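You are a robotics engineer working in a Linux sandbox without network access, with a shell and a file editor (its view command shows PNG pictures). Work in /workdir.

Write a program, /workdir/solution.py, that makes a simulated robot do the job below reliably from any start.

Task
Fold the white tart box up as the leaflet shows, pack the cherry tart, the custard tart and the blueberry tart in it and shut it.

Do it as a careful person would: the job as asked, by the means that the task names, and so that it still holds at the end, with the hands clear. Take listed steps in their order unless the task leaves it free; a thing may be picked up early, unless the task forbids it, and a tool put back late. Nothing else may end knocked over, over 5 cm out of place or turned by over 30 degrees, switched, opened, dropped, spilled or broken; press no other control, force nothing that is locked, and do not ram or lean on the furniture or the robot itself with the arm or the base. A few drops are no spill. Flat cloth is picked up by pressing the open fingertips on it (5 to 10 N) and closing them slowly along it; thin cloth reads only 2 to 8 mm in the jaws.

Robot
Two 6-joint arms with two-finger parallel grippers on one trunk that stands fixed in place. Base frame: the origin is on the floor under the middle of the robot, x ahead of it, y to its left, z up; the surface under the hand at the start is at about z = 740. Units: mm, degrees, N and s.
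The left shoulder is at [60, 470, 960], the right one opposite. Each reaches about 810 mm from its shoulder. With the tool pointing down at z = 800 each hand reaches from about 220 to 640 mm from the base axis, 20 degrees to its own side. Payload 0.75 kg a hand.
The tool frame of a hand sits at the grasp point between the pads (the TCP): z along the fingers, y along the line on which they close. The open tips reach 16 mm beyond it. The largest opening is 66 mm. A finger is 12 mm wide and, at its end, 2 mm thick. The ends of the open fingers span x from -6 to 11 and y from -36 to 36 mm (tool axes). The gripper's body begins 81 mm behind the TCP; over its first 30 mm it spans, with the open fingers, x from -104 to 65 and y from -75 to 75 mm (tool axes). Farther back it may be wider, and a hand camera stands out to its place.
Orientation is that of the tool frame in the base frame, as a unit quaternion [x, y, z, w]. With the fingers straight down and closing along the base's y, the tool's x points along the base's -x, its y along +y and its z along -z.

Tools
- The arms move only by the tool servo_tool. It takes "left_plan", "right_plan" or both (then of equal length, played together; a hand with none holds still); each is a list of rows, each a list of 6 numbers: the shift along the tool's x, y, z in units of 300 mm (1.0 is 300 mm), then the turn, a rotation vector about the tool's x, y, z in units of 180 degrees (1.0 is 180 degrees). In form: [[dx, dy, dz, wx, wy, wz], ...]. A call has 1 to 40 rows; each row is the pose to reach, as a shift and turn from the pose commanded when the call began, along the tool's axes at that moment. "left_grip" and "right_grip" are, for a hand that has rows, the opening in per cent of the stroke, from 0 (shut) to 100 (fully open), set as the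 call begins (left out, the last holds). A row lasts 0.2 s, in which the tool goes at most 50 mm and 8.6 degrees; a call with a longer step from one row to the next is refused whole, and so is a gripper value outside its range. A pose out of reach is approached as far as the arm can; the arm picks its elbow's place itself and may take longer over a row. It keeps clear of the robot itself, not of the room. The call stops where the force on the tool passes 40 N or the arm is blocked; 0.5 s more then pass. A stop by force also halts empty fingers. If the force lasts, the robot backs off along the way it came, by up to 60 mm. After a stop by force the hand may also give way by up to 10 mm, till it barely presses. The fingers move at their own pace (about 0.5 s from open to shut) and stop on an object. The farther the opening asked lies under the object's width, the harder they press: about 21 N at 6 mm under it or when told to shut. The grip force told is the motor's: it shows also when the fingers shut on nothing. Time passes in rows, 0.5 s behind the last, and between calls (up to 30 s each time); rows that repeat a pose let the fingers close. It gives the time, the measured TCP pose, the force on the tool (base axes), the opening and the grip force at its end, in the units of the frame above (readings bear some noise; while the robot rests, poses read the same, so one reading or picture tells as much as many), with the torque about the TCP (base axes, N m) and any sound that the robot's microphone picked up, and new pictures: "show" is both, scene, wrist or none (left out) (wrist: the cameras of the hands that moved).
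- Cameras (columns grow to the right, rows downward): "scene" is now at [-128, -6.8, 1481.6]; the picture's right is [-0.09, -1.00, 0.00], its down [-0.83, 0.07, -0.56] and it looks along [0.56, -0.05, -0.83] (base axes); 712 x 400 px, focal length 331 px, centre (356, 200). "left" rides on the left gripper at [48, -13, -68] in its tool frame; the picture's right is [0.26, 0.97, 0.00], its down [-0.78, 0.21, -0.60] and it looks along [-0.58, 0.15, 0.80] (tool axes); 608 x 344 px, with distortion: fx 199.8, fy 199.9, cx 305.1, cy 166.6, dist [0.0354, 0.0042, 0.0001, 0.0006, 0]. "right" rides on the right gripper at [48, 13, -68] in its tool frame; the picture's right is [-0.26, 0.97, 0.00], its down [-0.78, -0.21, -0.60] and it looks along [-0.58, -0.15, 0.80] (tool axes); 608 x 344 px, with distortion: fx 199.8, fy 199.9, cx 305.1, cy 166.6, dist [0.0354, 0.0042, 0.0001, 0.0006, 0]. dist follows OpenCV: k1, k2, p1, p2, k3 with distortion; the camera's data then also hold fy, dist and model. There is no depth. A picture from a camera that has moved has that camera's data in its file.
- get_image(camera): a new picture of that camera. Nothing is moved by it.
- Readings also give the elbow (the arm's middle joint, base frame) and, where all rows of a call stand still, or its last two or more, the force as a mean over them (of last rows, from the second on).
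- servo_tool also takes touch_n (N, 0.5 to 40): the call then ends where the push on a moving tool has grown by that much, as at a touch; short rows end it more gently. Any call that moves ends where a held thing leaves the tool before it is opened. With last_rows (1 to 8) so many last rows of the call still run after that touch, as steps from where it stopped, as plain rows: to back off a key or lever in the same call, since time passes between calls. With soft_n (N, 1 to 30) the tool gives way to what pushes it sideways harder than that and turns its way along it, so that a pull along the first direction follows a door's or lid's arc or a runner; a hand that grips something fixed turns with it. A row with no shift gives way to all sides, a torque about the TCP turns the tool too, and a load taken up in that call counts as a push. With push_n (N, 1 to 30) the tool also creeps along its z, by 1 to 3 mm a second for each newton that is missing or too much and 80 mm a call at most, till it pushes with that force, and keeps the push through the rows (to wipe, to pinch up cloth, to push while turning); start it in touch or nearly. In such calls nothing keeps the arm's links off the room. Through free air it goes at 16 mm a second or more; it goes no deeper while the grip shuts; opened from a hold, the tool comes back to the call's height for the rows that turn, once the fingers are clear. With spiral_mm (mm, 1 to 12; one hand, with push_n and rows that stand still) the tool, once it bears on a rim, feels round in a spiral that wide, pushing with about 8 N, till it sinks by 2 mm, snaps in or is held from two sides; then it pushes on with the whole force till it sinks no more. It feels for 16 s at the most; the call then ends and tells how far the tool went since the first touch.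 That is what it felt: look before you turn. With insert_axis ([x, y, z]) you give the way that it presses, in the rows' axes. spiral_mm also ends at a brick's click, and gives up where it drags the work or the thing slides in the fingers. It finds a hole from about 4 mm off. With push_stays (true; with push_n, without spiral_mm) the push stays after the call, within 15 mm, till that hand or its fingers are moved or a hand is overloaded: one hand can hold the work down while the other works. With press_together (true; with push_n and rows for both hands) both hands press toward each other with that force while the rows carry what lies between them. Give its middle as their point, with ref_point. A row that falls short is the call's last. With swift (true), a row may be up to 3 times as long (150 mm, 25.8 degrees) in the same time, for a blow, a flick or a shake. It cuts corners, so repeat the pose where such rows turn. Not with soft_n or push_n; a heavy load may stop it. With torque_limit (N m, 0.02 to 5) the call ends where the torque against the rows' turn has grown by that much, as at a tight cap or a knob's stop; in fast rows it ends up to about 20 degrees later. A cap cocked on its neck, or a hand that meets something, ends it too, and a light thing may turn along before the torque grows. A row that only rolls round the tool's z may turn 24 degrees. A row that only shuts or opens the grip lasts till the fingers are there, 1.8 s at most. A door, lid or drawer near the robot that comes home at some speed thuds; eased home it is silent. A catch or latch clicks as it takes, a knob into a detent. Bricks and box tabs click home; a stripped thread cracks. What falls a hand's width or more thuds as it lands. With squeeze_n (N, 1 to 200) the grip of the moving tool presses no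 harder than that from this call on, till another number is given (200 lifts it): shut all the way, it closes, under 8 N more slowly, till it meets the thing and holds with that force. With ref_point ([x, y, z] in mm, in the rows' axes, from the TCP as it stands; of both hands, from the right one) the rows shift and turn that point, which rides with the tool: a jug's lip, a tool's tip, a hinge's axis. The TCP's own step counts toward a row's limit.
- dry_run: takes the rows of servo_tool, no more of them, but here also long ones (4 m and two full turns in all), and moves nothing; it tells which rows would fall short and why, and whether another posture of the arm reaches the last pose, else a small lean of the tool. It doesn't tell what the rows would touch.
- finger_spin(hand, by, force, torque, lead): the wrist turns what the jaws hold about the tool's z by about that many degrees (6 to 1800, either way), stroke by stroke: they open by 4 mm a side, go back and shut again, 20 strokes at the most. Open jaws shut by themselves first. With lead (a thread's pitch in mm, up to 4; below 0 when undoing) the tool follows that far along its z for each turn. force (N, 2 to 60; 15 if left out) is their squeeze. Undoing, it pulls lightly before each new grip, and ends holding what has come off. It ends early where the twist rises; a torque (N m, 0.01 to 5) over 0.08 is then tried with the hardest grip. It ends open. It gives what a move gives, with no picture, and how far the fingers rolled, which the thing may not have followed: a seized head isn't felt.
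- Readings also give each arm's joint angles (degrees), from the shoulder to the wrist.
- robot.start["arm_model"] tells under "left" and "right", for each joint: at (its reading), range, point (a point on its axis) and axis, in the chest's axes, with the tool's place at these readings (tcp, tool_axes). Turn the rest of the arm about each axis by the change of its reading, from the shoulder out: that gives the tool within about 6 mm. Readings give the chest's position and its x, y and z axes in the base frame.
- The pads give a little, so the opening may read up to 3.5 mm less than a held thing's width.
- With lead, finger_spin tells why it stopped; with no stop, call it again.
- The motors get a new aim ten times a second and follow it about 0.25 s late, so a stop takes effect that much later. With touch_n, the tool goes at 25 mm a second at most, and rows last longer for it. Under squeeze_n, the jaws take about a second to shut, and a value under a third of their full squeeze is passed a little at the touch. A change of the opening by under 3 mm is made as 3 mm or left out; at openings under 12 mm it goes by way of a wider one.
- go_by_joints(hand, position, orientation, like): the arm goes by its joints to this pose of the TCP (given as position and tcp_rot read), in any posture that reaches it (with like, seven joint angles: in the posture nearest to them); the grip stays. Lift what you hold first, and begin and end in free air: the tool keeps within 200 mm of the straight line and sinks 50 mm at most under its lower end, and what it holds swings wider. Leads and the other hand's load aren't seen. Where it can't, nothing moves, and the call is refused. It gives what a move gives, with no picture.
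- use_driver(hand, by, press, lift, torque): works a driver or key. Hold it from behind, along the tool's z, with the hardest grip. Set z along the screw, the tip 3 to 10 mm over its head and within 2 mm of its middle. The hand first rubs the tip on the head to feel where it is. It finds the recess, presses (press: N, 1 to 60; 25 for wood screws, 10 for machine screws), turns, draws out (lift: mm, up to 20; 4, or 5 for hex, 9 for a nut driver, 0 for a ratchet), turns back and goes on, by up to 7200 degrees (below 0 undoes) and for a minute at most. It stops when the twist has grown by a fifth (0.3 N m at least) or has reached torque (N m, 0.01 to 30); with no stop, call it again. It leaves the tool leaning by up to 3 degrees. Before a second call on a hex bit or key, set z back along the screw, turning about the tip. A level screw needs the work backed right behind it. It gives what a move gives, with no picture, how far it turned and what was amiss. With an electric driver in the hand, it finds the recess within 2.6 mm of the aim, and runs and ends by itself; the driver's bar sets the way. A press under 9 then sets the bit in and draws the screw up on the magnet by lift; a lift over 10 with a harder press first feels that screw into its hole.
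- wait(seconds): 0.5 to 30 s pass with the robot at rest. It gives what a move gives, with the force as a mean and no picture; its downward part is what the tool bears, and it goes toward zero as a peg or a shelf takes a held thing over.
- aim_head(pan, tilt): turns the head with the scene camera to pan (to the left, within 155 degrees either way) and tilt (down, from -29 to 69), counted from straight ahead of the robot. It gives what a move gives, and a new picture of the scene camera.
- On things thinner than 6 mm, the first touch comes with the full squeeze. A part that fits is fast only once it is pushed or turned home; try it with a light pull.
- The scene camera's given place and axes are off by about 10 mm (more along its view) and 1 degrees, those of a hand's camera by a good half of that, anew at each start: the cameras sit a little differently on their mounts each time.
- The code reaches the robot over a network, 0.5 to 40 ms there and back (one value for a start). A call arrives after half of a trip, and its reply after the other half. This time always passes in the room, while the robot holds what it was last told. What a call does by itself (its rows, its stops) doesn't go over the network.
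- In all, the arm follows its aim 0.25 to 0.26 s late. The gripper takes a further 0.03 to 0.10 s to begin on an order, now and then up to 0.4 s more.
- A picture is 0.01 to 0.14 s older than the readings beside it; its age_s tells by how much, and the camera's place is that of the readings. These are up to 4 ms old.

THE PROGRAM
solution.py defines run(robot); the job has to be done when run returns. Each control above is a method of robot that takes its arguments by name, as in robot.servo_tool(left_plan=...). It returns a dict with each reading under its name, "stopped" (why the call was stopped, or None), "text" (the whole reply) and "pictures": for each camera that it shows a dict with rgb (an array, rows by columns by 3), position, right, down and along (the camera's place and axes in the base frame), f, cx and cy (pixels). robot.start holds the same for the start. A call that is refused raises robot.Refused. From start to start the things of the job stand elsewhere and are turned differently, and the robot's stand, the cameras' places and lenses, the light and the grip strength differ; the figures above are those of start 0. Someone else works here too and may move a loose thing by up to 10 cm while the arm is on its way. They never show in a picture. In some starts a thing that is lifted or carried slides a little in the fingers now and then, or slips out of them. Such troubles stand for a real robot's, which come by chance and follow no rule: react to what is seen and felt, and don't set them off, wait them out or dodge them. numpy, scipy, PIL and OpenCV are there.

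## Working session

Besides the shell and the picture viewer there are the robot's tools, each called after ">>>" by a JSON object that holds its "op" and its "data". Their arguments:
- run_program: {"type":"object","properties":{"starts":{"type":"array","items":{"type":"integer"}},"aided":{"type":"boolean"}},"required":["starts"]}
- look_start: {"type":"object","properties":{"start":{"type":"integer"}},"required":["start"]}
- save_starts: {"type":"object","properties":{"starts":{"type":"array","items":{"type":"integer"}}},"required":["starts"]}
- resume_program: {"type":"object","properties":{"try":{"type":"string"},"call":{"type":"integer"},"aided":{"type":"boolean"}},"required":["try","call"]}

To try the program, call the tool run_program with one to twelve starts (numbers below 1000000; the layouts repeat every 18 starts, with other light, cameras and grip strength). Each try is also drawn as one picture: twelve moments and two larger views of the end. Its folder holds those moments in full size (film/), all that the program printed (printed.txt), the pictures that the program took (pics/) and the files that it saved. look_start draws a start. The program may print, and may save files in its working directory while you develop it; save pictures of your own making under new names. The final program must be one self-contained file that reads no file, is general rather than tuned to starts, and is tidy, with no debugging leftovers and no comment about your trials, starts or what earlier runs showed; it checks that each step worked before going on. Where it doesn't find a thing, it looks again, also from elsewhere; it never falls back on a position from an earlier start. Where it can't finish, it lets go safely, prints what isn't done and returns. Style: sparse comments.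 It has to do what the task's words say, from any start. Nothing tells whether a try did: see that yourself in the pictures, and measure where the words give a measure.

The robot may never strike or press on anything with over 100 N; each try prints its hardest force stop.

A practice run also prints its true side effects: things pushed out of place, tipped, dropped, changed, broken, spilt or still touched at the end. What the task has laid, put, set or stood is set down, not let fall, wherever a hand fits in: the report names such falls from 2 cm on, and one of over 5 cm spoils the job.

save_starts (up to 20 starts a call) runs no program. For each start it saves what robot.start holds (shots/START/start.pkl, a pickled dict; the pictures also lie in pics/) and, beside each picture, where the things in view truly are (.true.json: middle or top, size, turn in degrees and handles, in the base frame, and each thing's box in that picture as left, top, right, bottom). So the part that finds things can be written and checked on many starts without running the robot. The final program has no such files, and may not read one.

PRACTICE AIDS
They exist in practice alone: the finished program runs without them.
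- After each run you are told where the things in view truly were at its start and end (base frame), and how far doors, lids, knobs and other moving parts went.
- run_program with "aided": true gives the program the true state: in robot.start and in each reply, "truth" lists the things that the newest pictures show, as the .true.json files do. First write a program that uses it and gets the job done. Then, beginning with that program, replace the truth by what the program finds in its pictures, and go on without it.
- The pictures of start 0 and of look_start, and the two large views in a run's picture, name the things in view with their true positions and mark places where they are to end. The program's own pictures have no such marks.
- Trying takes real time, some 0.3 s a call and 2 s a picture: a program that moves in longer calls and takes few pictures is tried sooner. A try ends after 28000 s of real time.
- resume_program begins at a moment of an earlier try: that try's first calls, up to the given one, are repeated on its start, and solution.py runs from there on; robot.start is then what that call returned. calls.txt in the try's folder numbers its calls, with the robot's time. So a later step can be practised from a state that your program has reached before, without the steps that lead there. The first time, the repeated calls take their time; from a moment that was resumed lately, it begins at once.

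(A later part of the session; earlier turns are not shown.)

>>> {"op": "run_program", "data": {"starts": [19,21,31,27,33,34], "aided": true}}

```text
start 19: the program crashed; ended at 1378 s after 842 calls; force stops 1, the hardest at 40 N; side effects: none; picture: runs/062_start19/film.png
truly, at the start (base frame, mm): white tart box middle [388.0, 39.0, 741.0], turned -6.0 degrees; cherry tart middle [397.0, -339.0, 751.0], turned 87.0 degrees; white tart box inside top [388.0, 41.0, 743.0], turned -6.0 degrees; custard tart middle [274.0, -266.0, 751.0], turned -176.0 degrees; blueberry tart middle [498.0, -368.0, 751.0], turned -64.0 degrees; white tart box left side middle [278.0, 51.0, 741.0], turned to -0.0 degrees (shut 90.0, open 0.0); white tart box front wall middle [375.0, -76.0, 741.0], turned to -0.0 degrees (shut 90.0, open 0.0); white tart box back wall middle [400.0, 154.0, 741.0], turned to -0.0 degrees (shut 90.0, open 0.0); white tart box inner wall middle [369.0, -135.0, 741.0], turned to -0.0 degrees (shut 90.0, open 0.0); white tart box left front ear middle [265.0, -63.0, 741.0], turned to -0.0 degrees (shut 90.0, open 0.0); white tart box left back ear middle [290.0, 166.0, 741.0], turned to 0.0 degrees (shut 90.0, open 0.0); white tart box right side middle [498.0, 28.0, 741.0], turned to -0.0 degrees (shut 90.0, open 0.0); white tart box wall top middle [372.0, -105.0, 741.0], turned to -0.0 degrees (shut 90.0, open 0.0); white tart box right front ear middle [485.0, -87.0, 741.0], turned to -0.0 degrees (shut 90.0, open 0.0); white tart box right back ear middle [510.0, 142.0, 741.0], turned to 0.0 degrees (shut 90.0, open 0.0); white tart box lid middle [412.0, 264.0, 741.0], turned to 0.0 degrees (shut 90.0, open 0.0)
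truly, at the end (base frame, mm): white tart box middle [437.0, -12.0, 741.0], turned 7.0 degrees; white tart box wall top middle [448.0, -98.0, 795.0], turned to 80.5 degrees (shut 90.0, open 0.0); white tart box front wall middle [449.0, -101.0, 768.0], turned to 89.6 degrees (shut 90.0, open 0.0); white tart box inner wall middle [448.0, -94.0, 769.0], turned to 98.6 degrees (shut 90.0, open 0.0); white tart box back wall middle [426.0, 77.0, 768.0], turned to 87.7 degrees (shut 90.0, open 0.0)
truly, parts that move: white tart box left side turns from 90 (shut) to 0 (open) degrees: -0 at the start, -0 to 152.9 on the way, 90.5 at the end; white tart box front wall turns from 90 (shut) to 0 (open) degrees: -0 at the start, -0.1 to 90.6 on the way, 89.6 at the end; white tart box back wall turns from 90 (shut) to 0 (open) degrees: -0 at the start, -1.2 to 90.5 on the way, 87.7 at the end; white tart box inner wall turns from 90 (shut) to 0 (open) degrees: -0 at the start, -0 to 101 on the way, 98.6 at the end; white tart box left front ear turns from 90 (shut) to 0 (open) degrees: -0 at the start, -51.5 to 149.7 on the way, 89.6 at the end; white tart box left back ear turns from 90 (shut) to 0 (open) degrees: 0 at the start, -51.4 to 150.2 on the way, 90 at the end; white tart box right side turns from 90 (shut) to 0 (open) degrees: -0 at the start, -0 to 156.9 on the way, 90.8 at the end; white tart box wall top turns from 90 (shut) to 0 (open) degrees: -0 at the start, -0 to 97.5 on the way, 80.5 at the end
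 ffe=90 err [-4.3  3.2  0. ] sh0.88
== 452 fold the far back ear t839
  slide 453 to (435 0 -82)
# 494 (439 -1 -83) fbe=87 err [-4.6  2.  -0.1] sh0.87
== 495 fold the near back ear t934
# 510 (439 -0 -83) nbe=87 err [-4.2  1.5 -0. ] sh0.85
== 517 fold the far wing t1002
  NOTE 536 stopped in row 2 (left hand): the held thing left the tool
# 544 (432 -2 -83) fw=25 err [-4.1  1.5 -0. ] sh0.72
# 571 (432 -2 -83) fw=90 err [-4.2  1.6  0.1] sh0.76
== 572 fold the near wing t1099
# 597 (432 -2 -83) nw=37 err [-4.   1.5  0.1] sh0.77
# 622 (431 -2 -83) nw=93 err [-4.4  1.4  0.1] sh0.81
== 623 fold the flap t1179
  NOTE 644 stopped in row 2 (left hand): the held thing left the tool
# 652 (437 -11 -82) fla=34 err [-4.2  1.7 -0. ] sh0.89
# 677 (437 -11 -81) fla=62 err [-3.8  1.5 -0.1] sh0.90
== 680 raise the back wall t1260
# 692 (437 -11 -82) err [-3.2  1.8  0. ] sh0.69 SAW nw=98/93
# 702 (439 -10 -82) bac=16 err [-5.3  1.3  0.2] sh0.63 SAW nw=97/90
# 706 (439 -10 -82) err [-4.5  2.4  0.1] sh0.76 SAW nw=95/90
# 717 (439 -10 -83) bac=38 err [-5.4  2.1 -0.2] sh0.69 SAW nbe=91/87
== 724 pack t1367
  carry 728 cherry right [ 357. -342.] -> [403.  27.] slants [24, 24]
  carry 751 custard right [ 271. -264.] -> [411. -45.] slants [8, 8]
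  carry 774 blueberry right [ 530. -362.] -> [461.  -7.] slants [16, 16]
== 794 shut the lid t1470
# 806 (438 -11 -83) err [-4.7  0.4  0.1] sh0.75
# 814 (437 -14 -83) lid=55 fla=62 err [-4.3  3.  -0. ] sh0.69
    817 tipped d(3 4 0.0) fw=90 l F[-1. -0.  0.] m[-4.  5.  0.] w54/0 r F[-1. -1.  1.] m[-0. -0.  0.] w40/0
    827 tucked d(2 5 0.4) fw=90 l F[ 0. -0.  0.] m[-1.  2.  1.] w54/0 r F[-2.  3.  1.] m[-2.  1.  2.] w56/0
# 828 (438 -12 -82) lid=86 fla=91 err [-4.9  2.1 -0.2] sh0.66
# 842 (437 -12 -83) bac=88 lid=86 fla=85 nw=90 fw=90 err [-4.9  1.  -0.3] sh0.90
Traceback (most recent call last):
  File "solution.py", line 2044, in run
    finally: r.save(); pickle.dump(j.marks,open('marks.pkl','wb')); print('calls',j.n(),'real',round(time.time()-j.t0))
             ~~~~~~^^
  File "solution.py", line 1965, in save
    def save(s): pickle.dump(s.log,open('log.pkl','wb'))
                 ~~~~~~~~~~~^^^^^^^^^^^^^^^^^^^^^^^^^^^^
_pickle.PicklingError: Can't pickle <class '<run_path>.Hidden'>: import of module '<run_path>' failed

start 21: the program ran to its end; ended at 1797 s after 1090 calls; force stops 0; side effects: none; picture: runs/062_start21/film.png
truly, at the start (base frame, mm): white tart box middle [462.0, 34.0, 741.0], turned -17.0 degrees; cherry tart middle [267.0, -274.0, 751.0], turned -86.0 degrees; white tart box inside top [463.0, 36.0, 743.0], turned -17.0 degrees; custard tart middle [369.0, -310.0, 751.0], turned -54.0 degrees; blueberry tart middle [545.0, -369.0, 751.0], turned -43.0 degrees; white tart box left side middle [356.0, 66.0, 741.0], turned to -0.0 degrees (shut 90.0, open 0.0); white tart box left front ear middle [323.0, -44.0, 741.0], turned to -0.0 degrees (shut 90.0, open 0.0); white tart box left back ear middle [390.0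, 176.0, 741.0], turned to 0.0 degrees (shut 90.0, open 0.0); white tart box front wall middle [428.0, -77.0, 741.0], turned to -0.0 degrees (shut 90.0, open 0.0); white tart box wall top middle [420.0, -105.0, 741.0], turned to -0.0 degrees (shut 90.0, open 0.0); white tart box back wall middle [496.0, 145.0, 741.0], turned to -0.0 degrees (shut 90.0, open 0.0); white tart box inner wall middle [411.0, -134.0, 741.0], turned to -0.0 degrees (shut 90.0, open 0.0); white tart box right side middle [568.0, 2.0, 741.0], turned to -0.0 degrees (shut 90.0, open 0.0); white tart box right front ear middle [534.0, -108.0, 741.0], turned to -0.0 degrees (shut 90.0, open 0.0); white tart box left lid wing middle [433.0, 283.0, 741.0], turned to 0.0 degrees (shut 90.0, open 0.0); white tart box right back ear middle [601.0, 112.0, 741.0], turned to 0.0 degrees (shut 90.0, open 0.0)
truly, at the end (base frame, mm): white tart box middle [441.0, -22.0, 741.0], turned 8.0 degrees; cherry tart middle [411.0, 12.0, 754.0], turned -108.0 degrees; white tart box inside top [441.0, -21.0, 743.0], turned 8.0 degrees; custard tart middle [418.0, -58.0, 754.0], turned 29.0 degrees; blueberry tart middle [503.0, -159.0, 751.0], turned -1.0 degrees; white tart box lid flap middle [405.0, 237.0, 897.0], turned to 62.7 degrees (shut 90.0, open 0.0); white tart box left lid wing middle [337.0, 154.0, 843.0], turned to 90.4 degrees (shut 90.0, open 0.0); white tart box lid middle [414.0, 174.0, 824.0], turned to -0.4 degrees (shut 90.0, open 0.0); white tart box right lid wing middle [493.0, 175.0, 843.0], turned to 93.3 degrees (shut 90.0, open 0.0); white tart box wall top middle [453.0, -107.0, 795.0], turned to 80.6 degrees (shut 90.0, open 0.0); white tart box front wall middle [453.0, -111.0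, 768.0], turned to 89.6 degrees (shut 90.0, open 0.0); white tart box inner wall middle [452.0, -104.0, 769.0], turned to 98.5 degrees (shut 90.0, open 0.0); white tart box back wall middle [426.0, 87.0, 758.0], turned to 37.4 degrees (shut 90.0, open 0.0); white tart box left back ear middle [375.0, 57.0, 768.0], turned to 86.6 degrees (shut 90.0, open 0.0)
truly, parts that move: white tart box left side turns from 90 (shut) to 0 (open) degrees: -0 at the start, -0 to 147.1 on the way, 90.3 at the end; white tart box left front ear turns from 90 (shut) to 0 (open) degrees: -0 at the start, -28.8 to 149.3 on the way, 89.6 at the end; white tart box left back ear turns from 90 (shut) to 0 (open) degrees: 0 at the start, -28.7 to 149.4 on the way, 86.6 at the end; white tart box front wall turns from 90 (shut) to 0 (open) degrees: -0 at the start, -0.1 to 90.5 on the way, 89.6 at the end; white tart box wall top turns from 90 (shut) to 0 (open) degrees: -0 at the start, -0.1 to 97.1 on the way, 80.6 at the end; white tart box back wall turns from 90 (shut) to 0 (open) degrees: -0 at the start, -0.7 to 90.5 on the way, 37.4 at the end; white tart box inner wall turns from 90 (shut) to 0 (open) degrees: -0 at the start, -0 to 108.5 on the way, 98.5 at the end; white tart box right side turns from 90 (shut) to 0 (open) degrees: -0 at the start, -0 to 158.1 on the way, 90.4 at the end
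d the far back ear t877
# 454 (400 -30 -82) err [-0.   0.1  0. ] sh0.68
# 466 (402 -30 -82) fbe=88 err [-0.4 -0.2 -0. ] sh0.86
== 467 fold the near back ear t938
# 481 (402 -30 -82) nbe=87 err [-0.5  0.2 -0.2] sh0.80
== 488 fold the far wing t1000
  NOTE 506 stopped in row 2 (left hand): the held thing left the tool
# 514 (395 -31 -82) fw=24 err [-0.9  0.4  0.1] sh0.69
# 539 (390 -33 -80) fw=41 err [-0.7 -0.3  0. ] sh0.72
# 564 (389 -33 -80) fw=94 err [-0.6 -0.1 -0.1] sh0.67
== 565 fold the near wing t1134
  slide 568 to (435 -15 -82)
# 610 (437 -15 -81) nw=1 err [-0.8 -0.2 -0.1] sh0.89
# 639 (440 -15 -82) nw=28 err [-0.6 -0.1 -0.1] sh0.91 SAW nbe=90/86
# 643 (440 -15 -82) err [-0.7 -0.4 -0.1] sh0.89 SAW nbe=90/86
# 667 (439 -16 -82) nw=91 err [-1.  -0.7  0.1] sh0.80 SAW nbe=90/86
== 668 fold the flap t1287
# 671 (439 -16 -82) err [-0.3 -0.6  0.1] sh0.90 SAW nbe=91/86
  NOTE 688 stopped in row 2 (left hand): the held thing left the tool
# 696 (441 -22 -82) fla=38 err [-0.6 -1.  -0.1] sh0.92 SAW nbe=90/86
# 700 (441 -22 -82) err [-0.7 -1.1 -0.1] sh0.92 SAW nbe=90/86
# 721 (441 -22 -81) fla=63 err [-0.6 -0.5 -0.2] sh0.89
== 724 raise the back wall t1365
# 727 (441 -22 -81) err [-0.7 -1.6  0. ] sh0.88 SAW nw=95/91
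# 736 (442 -22 -81) err [-0.6 -0.4 -0.1] sh0.71 SAW nw=98/91
# 747 (442 -21 -82) bac=18 err [-0.3 -0.9  0. ] sh0.69 SAW nw=96/90
# 764 (443 -21 -82) bac=38 err [-1.8 -0.2 -0.1] sh0.70
== 771 pack t1474
  carry 775 cherry right [ 266. -275.] -> [410.  13.] slants [24, 24]
  carry 793 custard right [ 370. -310.] -> [419. -58.] slants [8, 8]
  carry 817 custard right [419. -57.] -> [ 435. -165.] slants [8, 8]
  carry 839 custard right [ 435. -168.] -> [418. -59.] slants [8, 8]
  carry 862 blueberry right [ 548. -370.] -> [468. -20.] slants [16, 16]
  carry 886 blueberry right [465. -20.] -> [ 505. -155.] slants [8, 8]
  carry 910 blueberry right [ 506. -155.] -> [468. -20.] slants [16, 16]
  carry 935 blueberry right [471. -20.] -> [ 505. -155.] slants [16, 16]
  carry 958 blueberry right [ 504. -160.] -> [467. -20.] slants [16, 16]
  carry 984 blueberry right [466. -20.] -> [ 505. -155.] slants [8, 8]
  carry 1006 blueberry right [ 506. -154.] -> [468. -20.] slants [16, 16]
  carry 1031 blueberry right [466. -20.] -> [ 505. -155.] slants [8, 8]
  carry 1051 blueberry right [ 507. -152.] -> [468. -20.] slants [16, 16]
  carry 1071 blueberry right [470. -18.] -> [ 505. -155.] slants [16, 16]
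FAILED could not pack the blueberry tart
calls 1090 real 1969

start 31: the program crashed; ended at 1420 s after 859 calls; force stops 0; side effects: none; picture: runs/062_start31/film.png
truly, at the start (base frame, mm): white tart box middle [418.0, 60.0, 741.0], turned 25.0 degrees; cherry tart middle [378.0, -217.0, 751.0], turned -174.0 degrees; white tart box inside top [418.0, 61.0, 743.0], turned 25.0 degrees; custard tart middle [378.0, -317.0, 751.0], turned -165.0 degrees; blueberry tart middle [603.0, -280.0, 751.0], turned 131.0 degrees; white tart box left side middle [318.0, 12.0, 741.0], turned to -0.0 degrees (shut 90.0, open 0.0); white tart box left back ear middle [269.0, 116.0, 741.0], turned to 0.0 degrees (shut 90.0, open 0.0); white tart box back wall middle [369.0, 164.0, 741.0], turned to -0.0 degrees (shut 90.0, open 0.0); white tart box left front ear middle [368.0, -92.0, 741.0], turned to -0.0 degrees (shut 90.0, open 0.0); white tart box front wall middle [468.0, -45.0, 741.0], turned to -0.0 degrees (shut 90.0, open 0.0); white tart box wall top middle [481.0, -72.0, 741.0], turned to -0.0 degrees (shut 90.0, open 0.0); white tart box right side middle [518.0, 107.0, 741.0], turned to -0.0 degrees (shut 90.0, open 0.0); white tart box inner wall middle [493.0, -99.0, 741.0], turned to -0.0 degrees (shut 90.0, open 0.0); white tart box right back ear middle [469.0, 211.0, 741.0], turned to 0.0 degrees (shut 90.0, open 0.0); white tart box left lid wing middle [230.0, 224.0, 741.0], turned to 0.0 degrees (shut 90.0, open 0.0); white tart box right front ear middle [567.0, 3.0, 741.0], turned to -0.0 degrees (shut 90.0, open 0.0)
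truly, at the end (base frame, mm): white tart box wall top middle [442.0, -97.0, 795.0], turned to 80.3 degrees (shut 90.0, open 0.0); white tart box front wall middle [443.0, -100.0, 768.0], turned to 89.6 degrees (shut 90.0, open 0.0); white tart box inner wall middle [442.0, -93.0, 769.0], turned to 98.8 degrees (shut 90.0, open 0.0); white tart box back wall middle [421.0, 78.0, 768.0], turned to 87.8 degrees (shut 90.0, open 0.0)
truly, parts that move: white tart box left side turns from 90 (shut) to 0 (open) degrees: -0 at the start, -0 to 156.7 on the way, 89.8 at the end; white tart box left back ear turns from 90 (shut) to 0 (open) degrees: 0 at the start, -64.6 to 150 on the way, 90 at the end; white tart box back wall turns from 90 (shut) to 0 (open) degrees: -0 at the start, -0.2 to 90.5 on the way, 87.8 at the end; white tart box left front ear turns from 90 (shut) to 0 (open) degrees: -0 at the start, -64.7 to 150.8 on the way, 89.6 at the end; white tart box front wall turns from 90 (shut) to 0 (open) degrees: -0 at the start, -0.1 to 90.6 on the way, 89.6 at the end; white tart box wall top turns from 90 (shut) to 0 (open) degrees: -0 at the start, -0 to 97.2 on the way, 80.3 at the end; white tart box right side turns from 90 (shut) to 0 (open) degrees: -0 at the start, -0 to 147.1 on the way, 90 at the end; white tart box inner wall turns from 90 (shut) to 0 (open) degrees: -0 at the start, -0.1 to 102.3 on the way, 98.8 at the end
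-1.1 -1.7 -0.6] sh0.72 SAW nbe=82/87
# 576 (397 -26 -80) fw=92 err [-0.5 -1.6 -0.8] sh0.71
== 577 fold the near wing t1150
  tarts off 580 {'bl': array([-3., -5.]), 'cu': array([-3., -3.]), 'ch': array([-2., -1.])}
  slide 580 to (435 -15 -82)
# 583 (397 -26 -80) err [-0.5 -3.3 -0.6] sh0.83
  NOTE 611 stopped in row 2 (left hand): the held thing left the tool
# 619 (434 -11 -83) nw=33 err [-0.4 -2.8 -1. ] sh0.90
# 645 (433 -10 -83) nw=93 err [-0.8 -3.7 -0.9] sh0.70
== 646 fold the flap t1268
# 671 (435 -10 -83) fla=38 err [ 0.5 -2.8 -0.9] sh0.86
# 696 (434 -9 -83) fla=62 err [ 0.1 -3.3 -0.5] sh0.88
== 699 raise the back wall t1347
# 721 (435 -10 -83) bac=18 err [-0.1 -3.7 -0.8] sh0.66 SAW nw=95/90
# 737 (435 -10 -83) bac=38 err [-1.4 -3.8 -1.3] sh0.61
== 744 pack t1456
  tarts off 745 {'bl': array([-3., -5.]), 'cu': array([-3., -3.]), 'ch': array([-3., -1.])}
  carry 748 cherry right [ 298. -245.] -> [404.  22.] slants [16, 16]
  tarts off 768 {'bl': array([-3., -5.]), 'cu': array([-3., -3.]), 'ch': array([ 5., -2.])}
  carry 771 custard right [ 377. -320.] -> [409. -51.] slants [8, 8]
  tarts off 791 {'bl': array([-3., -5.]), 'ch': array([ 5., -2.]), 'cu': array([ 4., -2.])}
  carry 794 blueberry right [ 602. -283.] -> [459. -14.] slants [16, 16]
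  tarts off 813 {'ch': array([ 5., -2.]), 'cu': array([ 4., -4.]), 'bl': array([ 4., -2.])}
== 813 shut the lid t1567
# 830 (432 -12 -84) lid=57 fla=62 err [-0.2 -2.9 -0.4] sh0.65
    833 tipped d(-3 1 0.4) fw=92 l F[-0.  2.  1.] m[-3.  6.  1.] w54/0 r F[-0. -1. -0.] m[ 1. -2.  1.] w40/0
    844 tucked d(-3 1 0.9) fw=92 l F[-0.  0. -0.] m[-1.  1.  1.] w54/0 r F[-0. -2.  0.] m[-3.  1.  3.] w56/0
# 845 (432 -12 -83) lid=85 fla=92 err [ 0.1 -2.4 -1.1] sh0.61
# 859 (432 -11 -83) bac=88 lid=85 fla=85 nw=90 fw=92 err [-0.8 -4.5 -1.3] sh0.87
Traceback (most recent call last):
  File "solution.py", line 2044, in run
    finally: r.save(); pickle.dump(j.marks,open('marks.pkl','wb')); print('calls',j.n(),'real',round(time.time()-j.t0))
             ~~~~~~^^
  File "solution.py", line 1965, in save
    def save(s): pickle.dump(s.log,open('log.pkl','wb'))
                 ~~~~~~~~~~~^^^^^^^^^^^^^^^^^^^^^^^^^^^^
_pickle.PicklingError: Can't pickle <class '<run_path>.Hidden'>: import of module '<run_path>' failed

start 27: the program ran to its end; ended at 934 s after 561 calls; force stops 0; side effects: tart box is still touched; picture: runs/062_start27/film.png
truly, at the start (base frame, mm): white tart box middle [331.0, 216.0, 741.0], turned 52.0 degrees; cherry tart middle [510.0, -100.0, 751.0], turned 136.0 degrees; white tart box inside top [330.0, 217.0, 743.0], turned 52.0 degrees; custard tart middle [456.0, -14.0, 751.0], turned 125.0 degrees; blueberry tart middle [616.0, 189.0, 751.0], turned -122.0 degrees; white tart box left front ear middle [354.0, 58.0, 741.0], turned to -0.0 degrees (shut 90.0, open 0.0); white tart box right side middle [399.0, 303.0, 741.0], turned to -0.0 degrees (shut 90.0, open 0.0); white tart box back wall middle [239.0, 287.0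, 741.0], turned to -0.0 degrees (shut 90.0, open 0.0); white tart box right back ear middle [308.0, 374.0, 741.0], turned to 0.0 degrees (shut 90.0, open 0.0); white tart box front wall middle [422.0, 145.0, 741.0], turned to -0.0 degrees (shut 90.0, open 0.0); white tart box left side middle [263.0, 128.0, 741.0], turned to -0.0 degrees (shut 90.0, open 0.0); white tart box right front ear middle [490.0, 233.0, 741.0], turned to -0.0 degrees (shut 90.0, open 0.0); white tart box inner wall middle [469.0, 109.0, 741.0], turned to -0.0 degrees (shut 90.0, open 0.0); white tart box wall top middle [446.0, 127.0, 741.0], turned to -0.0 degrees (shut 90.0, open 0.0); white tart box lid middle [152.0, 355.0, 741.0], turned to 0.0 degrees (shut 90.0, open 0.0); white tart box right lid wing middle [211.0, 436.0, 741.0], turned to 0.0 degrees (shut 90.0, open 0.0)
truly, at the end (base frame, mm): white tart box middle [396.0, -38.0, 741.0], turned 7.0 degrees; cherry tart middle [583.0, -195.0, 751.0], turned 126.0 degrees; white tart box inside top [396.0, -36.0, 743.0], turned 7.0 degrees; custard tart middle [570.0, 89.0, 751.0], turned 137.0 degrees; blueberry tart middle [616.0, 189.0, 751.0], turned -122.0 degrees; white tart box back wall middle [382.0, 77.0, 741.0], turned to 0.0 degrees (shut 90.0, open 0.0); white tart box right front ear middle [463.0, -117.0, 770.0], turned to 87.4 degrees (shut 90.0, open 0.0); white tart box left front ear middle [351.0, -132.0, 770.0], turned to 86.4 degrees (shut 90.0, open 0.0); white tart box right side middle [481.0, -27.0, 768.0], turned to 86.4 degrees (shut 90.0, open 0.0); white tart box left side middle [311.0, -49.0, 768.0], turned to 86.5 degrees (shut 90.0, open 0.0); white tart box right back ear middle [472.0, 87.0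, 768.0], turned to -11.4 degrees (shut 90.0, open 0.0); white tart box left back ear middle [292.0, 64.0, 768.0], turned to -10.2 degrees (shut 90.0, open 0.0); white tart box front wall middle [410.0, -153.0, 742.0], turned to 0.1 degrees (shut 90.0, open 0.0); white tart box inner wall middle [417.0, -205.0, 759.0], turned to 41.5 degrees (shut 90.0, open 0.0); white tart box wall top middle [414.0, -183.0, 742.0], turned to 0.2 degrees (shut 90.0, open 0.0); white tart box lid middle [368.0, 186.0, 741.0], turned to -0.0 degrees (shut 90.0, open 0.0)
truly, parts that move: white tart box left front ear turns from 90 (shut) to 0 (open) degrees: -0 at the start, -31.6 to 149.2 on the way, 86.4 at the end; white tart box right side turns from 90 (shut) to 0 (open) degrees: -0 at the start, -0 to 147.3 on the way, 86.4 at the end; white tart box back wall turns from 90 (shut) to 0 (open) degrees: -0 at the start, -0.1 to 0.2 on the way, 0 at the end; white tart box right back ear turns from 90 (shut) to 0 (open) degrees: 0 at the start, -29.7 to 0 on the way, -11.4 at the end; white tart box front wall turns from 90 (shut) to 0 (open) degrees: -0 at the start, -0.1 to 7.8 on the way, 0.1 at the end; white tart box left side turns from 90 (shut) to 0 (open) degrees: -0 at the start, -0 to 147.7 on the way, 86.5 at the end; white tart box right front ear turns from 90 (shut) to 0 (open) degrees: -0 at the start, -29.8 to 151 on the way, 87.4 at the end; white tart box inner wall turns from 90 (shut) to 0 (open) degrees: -0 at the start, -0 to 79 on the way, 41.5 at the end
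err [-10.1  10.1   0.2] sh0.95
# 49 (331 216 -38) err [-3.2  1.1  0.5] sh0.95
# 52 (331 216 -38) err [-1.1  3.5  0.9] sh0.95
  tarts off 53 {'bl': array([0., 8.]), 'ch': array([4., 6.]), 'cu': array([3., 6.])}
== 53 fold the far side t94
# 79 (330 215 -38) fs=34 ffe=-0 fbe=0 err [-0.7  3.   0.8] sh0.91 SAW fbe=-15/0
# 83 (330 215 -38) err [-0.8  2.7  0.8] sh0.91 SAW fbe=-14/0
# 103 (330 216 -37) fs=86 ffe=-11 fbe=-11 err [-0.3  3.2  0.7] sh0.80
  tarts off 107 {'bl': array([0., 8.]), 'ch': array([4., 6.]), 'cu': array([3., 5.])}
  carry 110 cherry right [516. -90.] -> [ 590. -185.] slants [8, 8]
    w 40.0
  tarts off 127 {'bl': array([0., 8.]), 'cu': array([3., 5.]), 'ch': array([4., 8.])}
  carry 130 custard left [457. -11.] -> [570.  95.] slants [16, 16]
  tarts off 148 {'bl': array([0., 8.]), 'ch': array([4., 8.]), 'cu': array([2., 7.])}
  slide 148 to (435 20 -82)
# 197 (436 16 -82) err [4.2 6.9 0.7] sh0.84
== 197 fold the near side t363
# 222 (437 16 -83) ns=33 nfe=0 nbe=0 err [5.  7.3 1. ] sh0.87
# 247 (435 17 -84) ns=86 nfe=-12 nbe=-10 err [3.9 7.9 1.1] sh0.77
== 250 raise the inner wall t456
  NOTE 270 stopped in row 2 (right hand): the held thing left the tool
  NOTE 271 stopped in row 1 (right hand): the held thing left the tool
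# 277 (434 20 -84) inn=21 err [4.  7.9 1.1] sh0.75 SAW inn=13/21
# 281 (434 20 -84) err [3.7 8.7 1.1] sh0.76 SAW inn=14/21
# 304 (432 18 -85) inn=41 err [4.3 7.  1.2] sh0.74
== 308 fold the far front ear t562
  tarts off 309 {'bl': array([ 3., 11.]), 'ch': array([10., 10.]), 'cu': array([ 4., 10.])}
  slide 309 to (395 -30 -82)
# 350 (397 -38 -83) ffe=88 err [5.8 6.5 0.8] sh0.66
== 351 fold the near front ear t660
# 365 (397 -38 -83) nfe=86 err [5.  6.3 1.1] sh0.64
== 372 lock the front wall t723
# 416 (396 -37 -83) fro=0 top=-0 inn=42 ns=87 nfe=86 fs=86 ffe=87 err [5.  7.5 1. ] sh0.65 SAW top=12/-0 SAW inn=23/42 SAW ffe=92/87
# 420 (396 -37 -83) err [5.  5.5 1. ] sh0.70 SAW top=12/-0 SAW inn=24/42
# 452 (396 -38 -83) fro=0 top=0 inn=42 ns=87 nfe=86 fs=86 ffe=87 err [5.  6.2 0.9] sh0.67
# 488 (396 -38 -83) fro=-0 top=0 inn=42 ns=87 nfe=86 fs=86 ffe=87 err [4.9 7.1 1.1] sh0.66 SAW top=12/0 SAW inn=24/42 SAW ffe=92/87
# 492 (396 -38 -83) err [5.4 5.5 1.1] sh0.69 SAW top=12/0 SAW inn=24/42
# 524 (396 -38 -83) fro=0 top=-0 inn=42 ns=87 nfe=86 fs=86 ffe=87 err [4.8 7.1 0.9] sh0.68
# 560 (396 -38 -83) fro=0 top=0 inn=42 ns=86 nfe=86 fs=86 ffe=87 err [5.2 7.2 0.9] sh0.67
FAILED could not lock the front wall
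calls 561 real 1093

start 33: the program ran to its end; ended at 1099 s after 672 calls; force stops 0; side effects: tart box is still touched; picture: runs/062_start33/film.png
truly, at the start (base frame, mm): white tart box middle [419.0, 229.0, 741.0], turned 44.0 degrees; cherry tart middle [678.0, -130.0, 751.0], turned -157.0 degrees; white tart box inside top [417.0, 230.0, 743.0], turned 44.0 degrees; custard tart middle [540.0, -129.0, 751.0], turned -22.0 degrees; blueberry tart middle [334.0, -10.0, 751.0], turned -121.0 degrees; white tart box back wall middle [339.0, 313.0, 741.0], turned to -0.0 degrees (shut 90.0, open 0.0); white tart box left back ear middle [259.0, 236.0, 741.0], turned to 0.0 degrees (shut 90.0, open 0.0); white tart box left side middle [339.0, 153.0, 741.0], turned to -0.0 degrees (shut 90.0, open 0.0); white tart box right back ear middle [419.0, 389.0, 741.0], turned to 0.0 degrees (shut 90.0, open 0.0); white tart box lid middle [262.0, 393.0, 741.0], turned to 0.0 degrees (shut 90.0, open 0.0); white tart box left lid wing middle [188.0, 326.0, 741.0], turned to 0.0 degrees (shut 90.0, open 0.0); white tart box right side middle [499.0, 306.0, 741.0], turned to -0.0 degrees (shut 90.0, open 0.0); white tart box front wall middle [499.0, 145.0, 741.0], turned to -0.0 degrees (shut 90.0, open 0.0); white tart box left front ear middle [418.0, 70.0, 741.0], turned to -0.0 degrees (shut 90.0, open 0.0); leaflet middle [577.0, 420.0, 873.0], turned -49.0 degrees; white tart box wall top middle [519.0, 124.0, 741.0], turned to -0.0 degrees (shut 90.0, open 0.0)
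truly, at the end (base frame, mm): white tart box middle [398.0, -26.0, 741.0], turned 8.0 degrees; cherry tart middle [625.0, -259.0, 751.0], turned -124.0 degrees; white tart box inside top [398.0, -25.0, 743.0], turned 8.0 degrees; blueberry tart middle [541.0, -250.0, 751.0], turned -155.0 degrees; white tart box back wall middle [382.0, 88.0, 741.0], turned to 0.0 degrees (shut 90.0, open 0.0); white tart box right front ear middle [467.0, -104.0, 770.0], turned to 87.1 degrees (shut 90.0, open 0.0); white tart box left front ear middle [357.0, -121.0, 768.0], turned to 86.9 degrees (shut 90.0, open 0.0); white tart box right side middle [483.0, -14.0, 768.0], turned to 86.3 degrees (shut 90.0, open 0.0); white tart box right back ear middle [472.0, 100.0, 768.0], turned to -11.1 degrees (shut 90.0, open 0.0); white tart box inner wall middle [422.0, -185.0, 773.0], turned to 55.0 degrees (shut 90.0, open 0.0); white tart box left side middle [315.0, -39.0, 768.0], turned to 89.6 degrees (shut 90.0, open 0.0); white tart box front wall middle [415.0, -141.0, 745.0], turned to 7.9 degrees (shut 90.0, open 0.0); white tart box left back ear middle [288.0, 72.0, 768.0], turned to -20.6 degrees (shut 90.0, open 0.0); white tart box wall top middle [420.0, -170.0, 749.0], turned to 0.6 degrees (shut 90.0, open 0.0); white tart box lid middle [366.0, 198.0, 741.0], turned to -0.0 degrees (shut 90.0, open 0.0); white tart box right lid wing middle [464.0, 216.0, 742.0], turned to 0.0 degrees (shut 90.0, open 0.0)
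truly, parts that move: white tart box back wall turns from 90 (shut) to 0 (open) degrees: -0 at the start, -0.3 to 0.3 on the way, 0 at the end; white tart box left back ear turns from 90 (shut) to 0 (open) degrees: 0 at the start, -56 to 0.3 on the way, -20.6 at the end; white tart box left side turns from 90 (shut) to 0 (open) degrees: -0 at the start, -0 to 154.2 on the way, 89.6 at the end; white tart box right back ear turns from 90 (shut) to 0 (open) degrees: 0 at the start, -29 to 0 on the way, -11.1 at the end; white tart box lid turns from 90 (shut) to 0 (open) degrees: 0 at the start, -0.3 to 0.1 on the way, -0 at the end; white tart box left lid wing turns from 90 (shut) to 0 (open) degrees: 0 at the start, 0 to 0 on the way, 0 at the end; white tart box right side turns from 90 (shut) to 0 (open) degrees: -0 at the start, -0 to 147.2 on the way, 86.3 at the end; white tart box front wall turns from 90 (shut) to 0 (open) degrees: -0 at the start, -0.1 to 31.6 on the way, 7.9 at the end
SAW fbe=-10/0
# 119 (404 212 -45) err [ 5.5 -2.7 -0.6] sh0.82 SAW fbe=-9/0
# 140 (399 208 -45) fs=40 ffe=0 fbe=0 err [ 5.5 -2.3 -0.6] sh0.83 SAW fbe=-10/0
# 144 (399 208 -45) err [ 5.4 -2.4 -0.5] sh0.85 SAW fbe=-10/0
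# 165 (399 209 -45) fs=86 ffe=-11 fbe=-11 err [ 6.4 -1.6 -0.6] sh0.56 SAW fs=94/86
  carry 172 custard right [ 542. -134.] -> [ 595. -210.] slants [8, 8]
  carry 193 blueberry right [338. -11.] -> [ 545. -255.] slants [8, 8]
  carry 212 cherry right [ 682. -136.] -> [ 625. -265.] slants [42, 42]
  slide 231 to (435 0 -76)
# 234 (399 209 -45) err [ 6.  -2.5 -0.6] sh0.63 SAW fs=91/86
# 243 (432 4 -75) err [ 3.6 -2.5 -0.5] sh0.71
  sight rejected left 254
== 282 fold the near side t507
# 309 (430 7 -76) ns=14 nfe=0 nbe=0 err [ 2.5 -3.4 -0.7] sh0.85
# 333 (430 8 -76) ns=44 nfe=0 nbe=0 err [ 3.  -3.2 -0.7] sh0.88
# 359 (429 10 -76) ns=89 nfe=-25 nbe=-20 err [ 2.5 -3.7 -0.7] sh0.74 SAW nfe=-29/-25
== 362 raise the inner wall t647
  NOTE 382 stopped in row 2 (right hand): the held thing left the tool
# 389 (427 13 -77) inn=18 err [ 2.2 -2.3 -0.4] sh0.72 SAW inn=9/18
# 393 (427 13 -77) err [ 2.4 -2.6 -0.5] sh0.72 SAW inn=9/18
# 415 (427 13 -77) inn=33 err [ 3.  -3.6 -0.6] sh0.72
== 419 fold the far front ear t740
  slide 420 to (395 -30 -82)
# 461 (399 -27 -81) ffe=87 err [ 2.7 -3.5 -0.5] sh0.70
== 462 fold the near front ear t830
# 477 (399 -27 -82) nfe=87 err [ 2.5 -3.4 -0.4] sh0.65
== 484 lock the front wall t894
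# 527 (398 -26 -81) fro=9 top=0 inn=57 ns=90 nfe=87 fs=86 ffe=87 err [ 2.8 -2.6 -0.7] sh0.69 SAW top=17/0 SAW inn=40/57 SAW ffe=93/87
# 531 (398 -26 -81) err [ 3.1 -5.  -0.6] sh0.73 SAW top=17/0 SAW inn=40/57 SAW ffe=91/87
# 563 (398 -26 -82) fro=8 top=0 inn=55 ns=90 nfe=87 fs=86 ffe=87 err [ 2.5 -2.6 -0.6] sh0.67 SAW top=16/0 SAW inn=39/55 SAW ffe=93/87
# 567 (398 -26 -82) err [ 3.  -5.1 -0.5] sh0.73 SAW top=16/0 SAW inn=39/55
# 599 (399 -26 -82) fro=9 top=0 inn=54 ns=90 nfe=87 fs=86 ffe=87 err [ 2.3 -3.  -0.6] sh0.67 SAW top=16/0 SAW inn=39/54 SAW ffe=93/87
# 603 (399 -26 -82) err [ 3.  -4.8 -0.4] sh0.72 SAW top=16/0 SAW inn=39/54 SAW ffe=91/87
# 635 (398 -26 -82) fro=8 top=0 inn=54 ns=90 nfe=87 fs=86 ffe=87 err [ 2.3 -3.1 -0.6] sh0.65 SAW top=12/0 SAW inn=42/54 SAW ffe=93/87
# 639 (398 -26 -82) err [ 3.2 -4.5 -0.5] sh0.71 SAW top=13/0 SAW inn=42/54
# 671 (398 -26 -82) fro=8 top=1 inn=55 ns=90 nfe=87 fs=86 ffe=87 err [ 2.7 -2.9 -0.5] sh0.68 SAW top=16/1 SAW inn=39/55 SAW ffe=92/87
FAILED could not lock the front wall
calls 672 real 1273

start 34: the program ran to its end; ended at 616 s after 398 calls; force stops 1, the hardest at 43 N; side effects: none; picture: runs/062_start34/film.png
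truly, at the start (base frame, mm): white tart box middle [363.0, 350.0, 741.0], turned 70.0 degrees; cherry tart middle [478.0, 130.0, 751.0], turned -104.0 degrees; white tart box inside top [362.0, 350.0, 743.0], turned 70.0 degrees; custard tart middle [562.0, -8.0, 751.0], turned 80.0 degrees; blueberry tart middle [368.0, 55.0, 751.0], turned 75.0 degrees; leaflet middle [573.0, 525.0, 873.0], turned -34.0 degrees; white tart box right side middle [401.0, 454.0, 741.0], turned to -0.0 degrees (shut 90.0, open 0.0); white tart box left side middle [325.0, 246.0, 741.0], turned to -0.0 degrees (shut 90.0, open 0.0); white tart box left front ear middle [433.0, 207.0, 741.0], turned to -0.0 degrees (shut 90.0, open 0.0); white tart box right front ear middle [509.0, 414.0, 741.0], turned to -0.0 degrees (shut 90.0, open 0.0); white tart box front wall middle [472.0, 310.0, 741.0], turned to -0.0 degrees (shut 90.0, open 0.0); white tart box right back ear middle [293.0, 493.0, 741.0], turned to 0.0 degrees (shut 90.0, open 0.0); white tart box wall top middle [500.0, 300.0, 741.0], turned to -0.0 degrees (shut 90.0, open 0.0); white tart box back wall middle [255.0, 390.0, 741.0], turned to -0.0 degrees (shut 90.0, open 0.0); white tart box left back ear middle [217.0, 286.0, 741.0], turned to 0.0 degrees (shut 90.0, open 0.0); white tart box inner wall middle [528.0, 290.0, 741.0], turned to -0.0 degrees (shut 90.0, open 0.0)
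truly, at the end (base frame, mm): white tart box middle [442.0, 46.0, 742.0], turned 19.0 degrees; cherry tart middle [610.0, 241.0, 751.0], turned -103.0 degrees; white tart box inside top [442.0, 47.0, 743.0], turned 19.0 degrees; custard tart middle [587.0, -175.0, 751.0], turned 65.0 degrees; blueberry tart middle [596.0, 180.0, 751.0], turned 98.0 degrees; white tart box lid flap middle [332.0, 359.0, 742.0], turned to 0.0 degrees (shut 90.0, open 0.0); white tart box lid middle [367.0, 259.0, 742.0], turned to -0.0 degrees (shut 90.0, open 0.0); white tart box left lid wing middle [272.0, 229.0, 742.0], turned to 0.4 degrees (shut 90.0, open 0.0); white tart box right lid wing middle [461.0, 296.0, 742.0], turned to -0.0 degrees (shut 90.0, open 0.0); leaflet middle [573.0, 525.0, 873.0], turned -34.0 degrees; white tart box right back ear middle [490.0, 184.0, 767.0], turned to -7.5 degrees (shut 90.0, open 0.0); white tart box back wall middle [404.0, 155.0, 742.0], turned to 0.0 degrees (shut 90.0, open 0.0); white tart box left back ear middle [312.0, 118.0, 768.0], turned to -30.8 degrees (shut 90.0, open 0.0); white tart box left front ear middle [386.0, -92.0, 768.0], turned to -30.9 degrees (shut 90.0, open 0.0); white tart box inner wall middle [501.0, -120.0, 742.0], turned to -0.0 degrees (shut 90.0, open 0.0)
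truly, parts that move: white tart box right side turns from 90 (shut) to 0 (open) degrees: -0 at the start, -0 to 145.2 on the way, 84.1 at the end; white tart box left side turns from 90 (shut) to 0 (open) degrees: -0 at the start, -0 to 155.1 on the way, 90.5 at the end; white tart box left front ear turns from 90 (shut) to 0 (open) degrees: -0 at the start, -59.7 to 0.1 on the way, -30.9 at the end; white tart box right front ear turns from 90 (shut) to 0 (open) degrees: -0 at the start, -24.6 to -0 on the way, -7.5 at the end; white tart box front wall turns from 90 (shut) to 0 (open) degrees: -0 at the start, -0 to 0.1 on the way, 0.1 at the end; white tart box right back ear turns from 90 (shut) to 0 (open) degrees: 0 at the start, -24.6 to 0 on the way, -7.5 at the end; white tart box wall top turns from 90 (shut) to 0 (open) degrees: -0 at the start, -0 to -0 on the way, -0 at the end; white tart box back wall turns from 90 (shut) to 0 (open) degrees: -0 at the start, -0 to 0.2 on the way, 0 at the end
h': array([ 5., -1.])}
set the custard tart aside: a hand finds no room for its work
  tarts off 382 {'cu': array([ 4., -2.]), 'bl': array([6., 0.]), 'ch': array([ 5., -1.])}
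set the custard tart aside: a hand finds no room for its work
  tarts off 383 {'cu': array([ 4., -2.]), 'bl': array([6., 0.]), 'ch': array([ 5., -1.])}
set the custard tart aside: a hand finds no room for its work
  tarts off 384 {'cu': array([ 4., -2.]), 'bl': array([4., 0.]), 'ch': array([ 5., -1.])}
set the custard tart aside: a hand finds no room for its work
  tarts off 385 {'cu': array([ 4., -2.]), 'bl': array([6., 0.]), 'ch': array([ 5., -1.])}
set the custard tart aside: a hand finds no room for its work
  tarts off 386 {'cu': array([ 4., -2.]), 'bl': array([6., 0.]), 'ch': array([ 5., -1.])}
raise the inner wall: the tarts are in the way
# 387 (442 46 -71) inn=-0 err [ 3.4 -0.1 -0.1] sh0.90
  tarts off 388 {'cu': array([ 4., -2.]), 'bl': array([6., 0.]), 'ch': array([ 5., -1.])}
set the custard tart aside: a hand finds no room for its work
  tarts off 389 {'cu': array([ 4., -2.]), 'bl': array([6., 0.]), 'ch': array([ 5., -1.])}
set the custard tart aside: a hand finds no room for its work
  tarts off 390 {'cu': array([ 4., -2.]), 'bl': array([6., 0.]), 'ch': array([ 5., -1.])}
set the custard tart aside: a hand finds no room for its work
  tarts off 391 {'cu': array([ 4., -2.]), 'bl': array([6., 0.]), 'ch': array([ 5., -1.])}
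set the custard tart aside: a hand finds no room for its work
  tarts off 392 {'cu': array([ 4., -2.]), 'bl': array([4., 0.]), 'ch': array([ 5., -1.])}
set the custard tart aside: a hand finds no room for its work
  tarts off 393 {'cu': array([ 4., -2.]), 'bl': array([6., 0.]), 'ch': array([ 5., -1.])}
set the custard tart aside: a hand finds no room for its work
  tarts off 394 {'cu': array([ 4., -2.]), 'bl': array([6., 0.]), 'ch': array([ 5., -1.])}
set the custard tart aside: a hand finds no room for its work
  tarts off 395 {'cu': array([ 4., -2.]), 'bl': array([6., 0.]), 'ch': array([ 5., -1.])}
set the custard tart aside: a hand finds no room for its work
  tarts off 396 {'cu': array([ 4., -2.]), 'bl': array([6., 0.]), 'ch': array([ 5., -1.])}
set the custard tart aside: a hand finds no room for its work
  tarts off 397 {'cu': array([ 4., -2.]), 'bl': array([6., 0.]), 'ch': array([ 5., -1.])}
raise the inner wall: the tarts are in the way
# 398 (442 46 -71) inn=-0 err [ 3.4 -0.1 -0.1] sh0.90
FAILED could not raise the inner wall
calls 398 real 757
```

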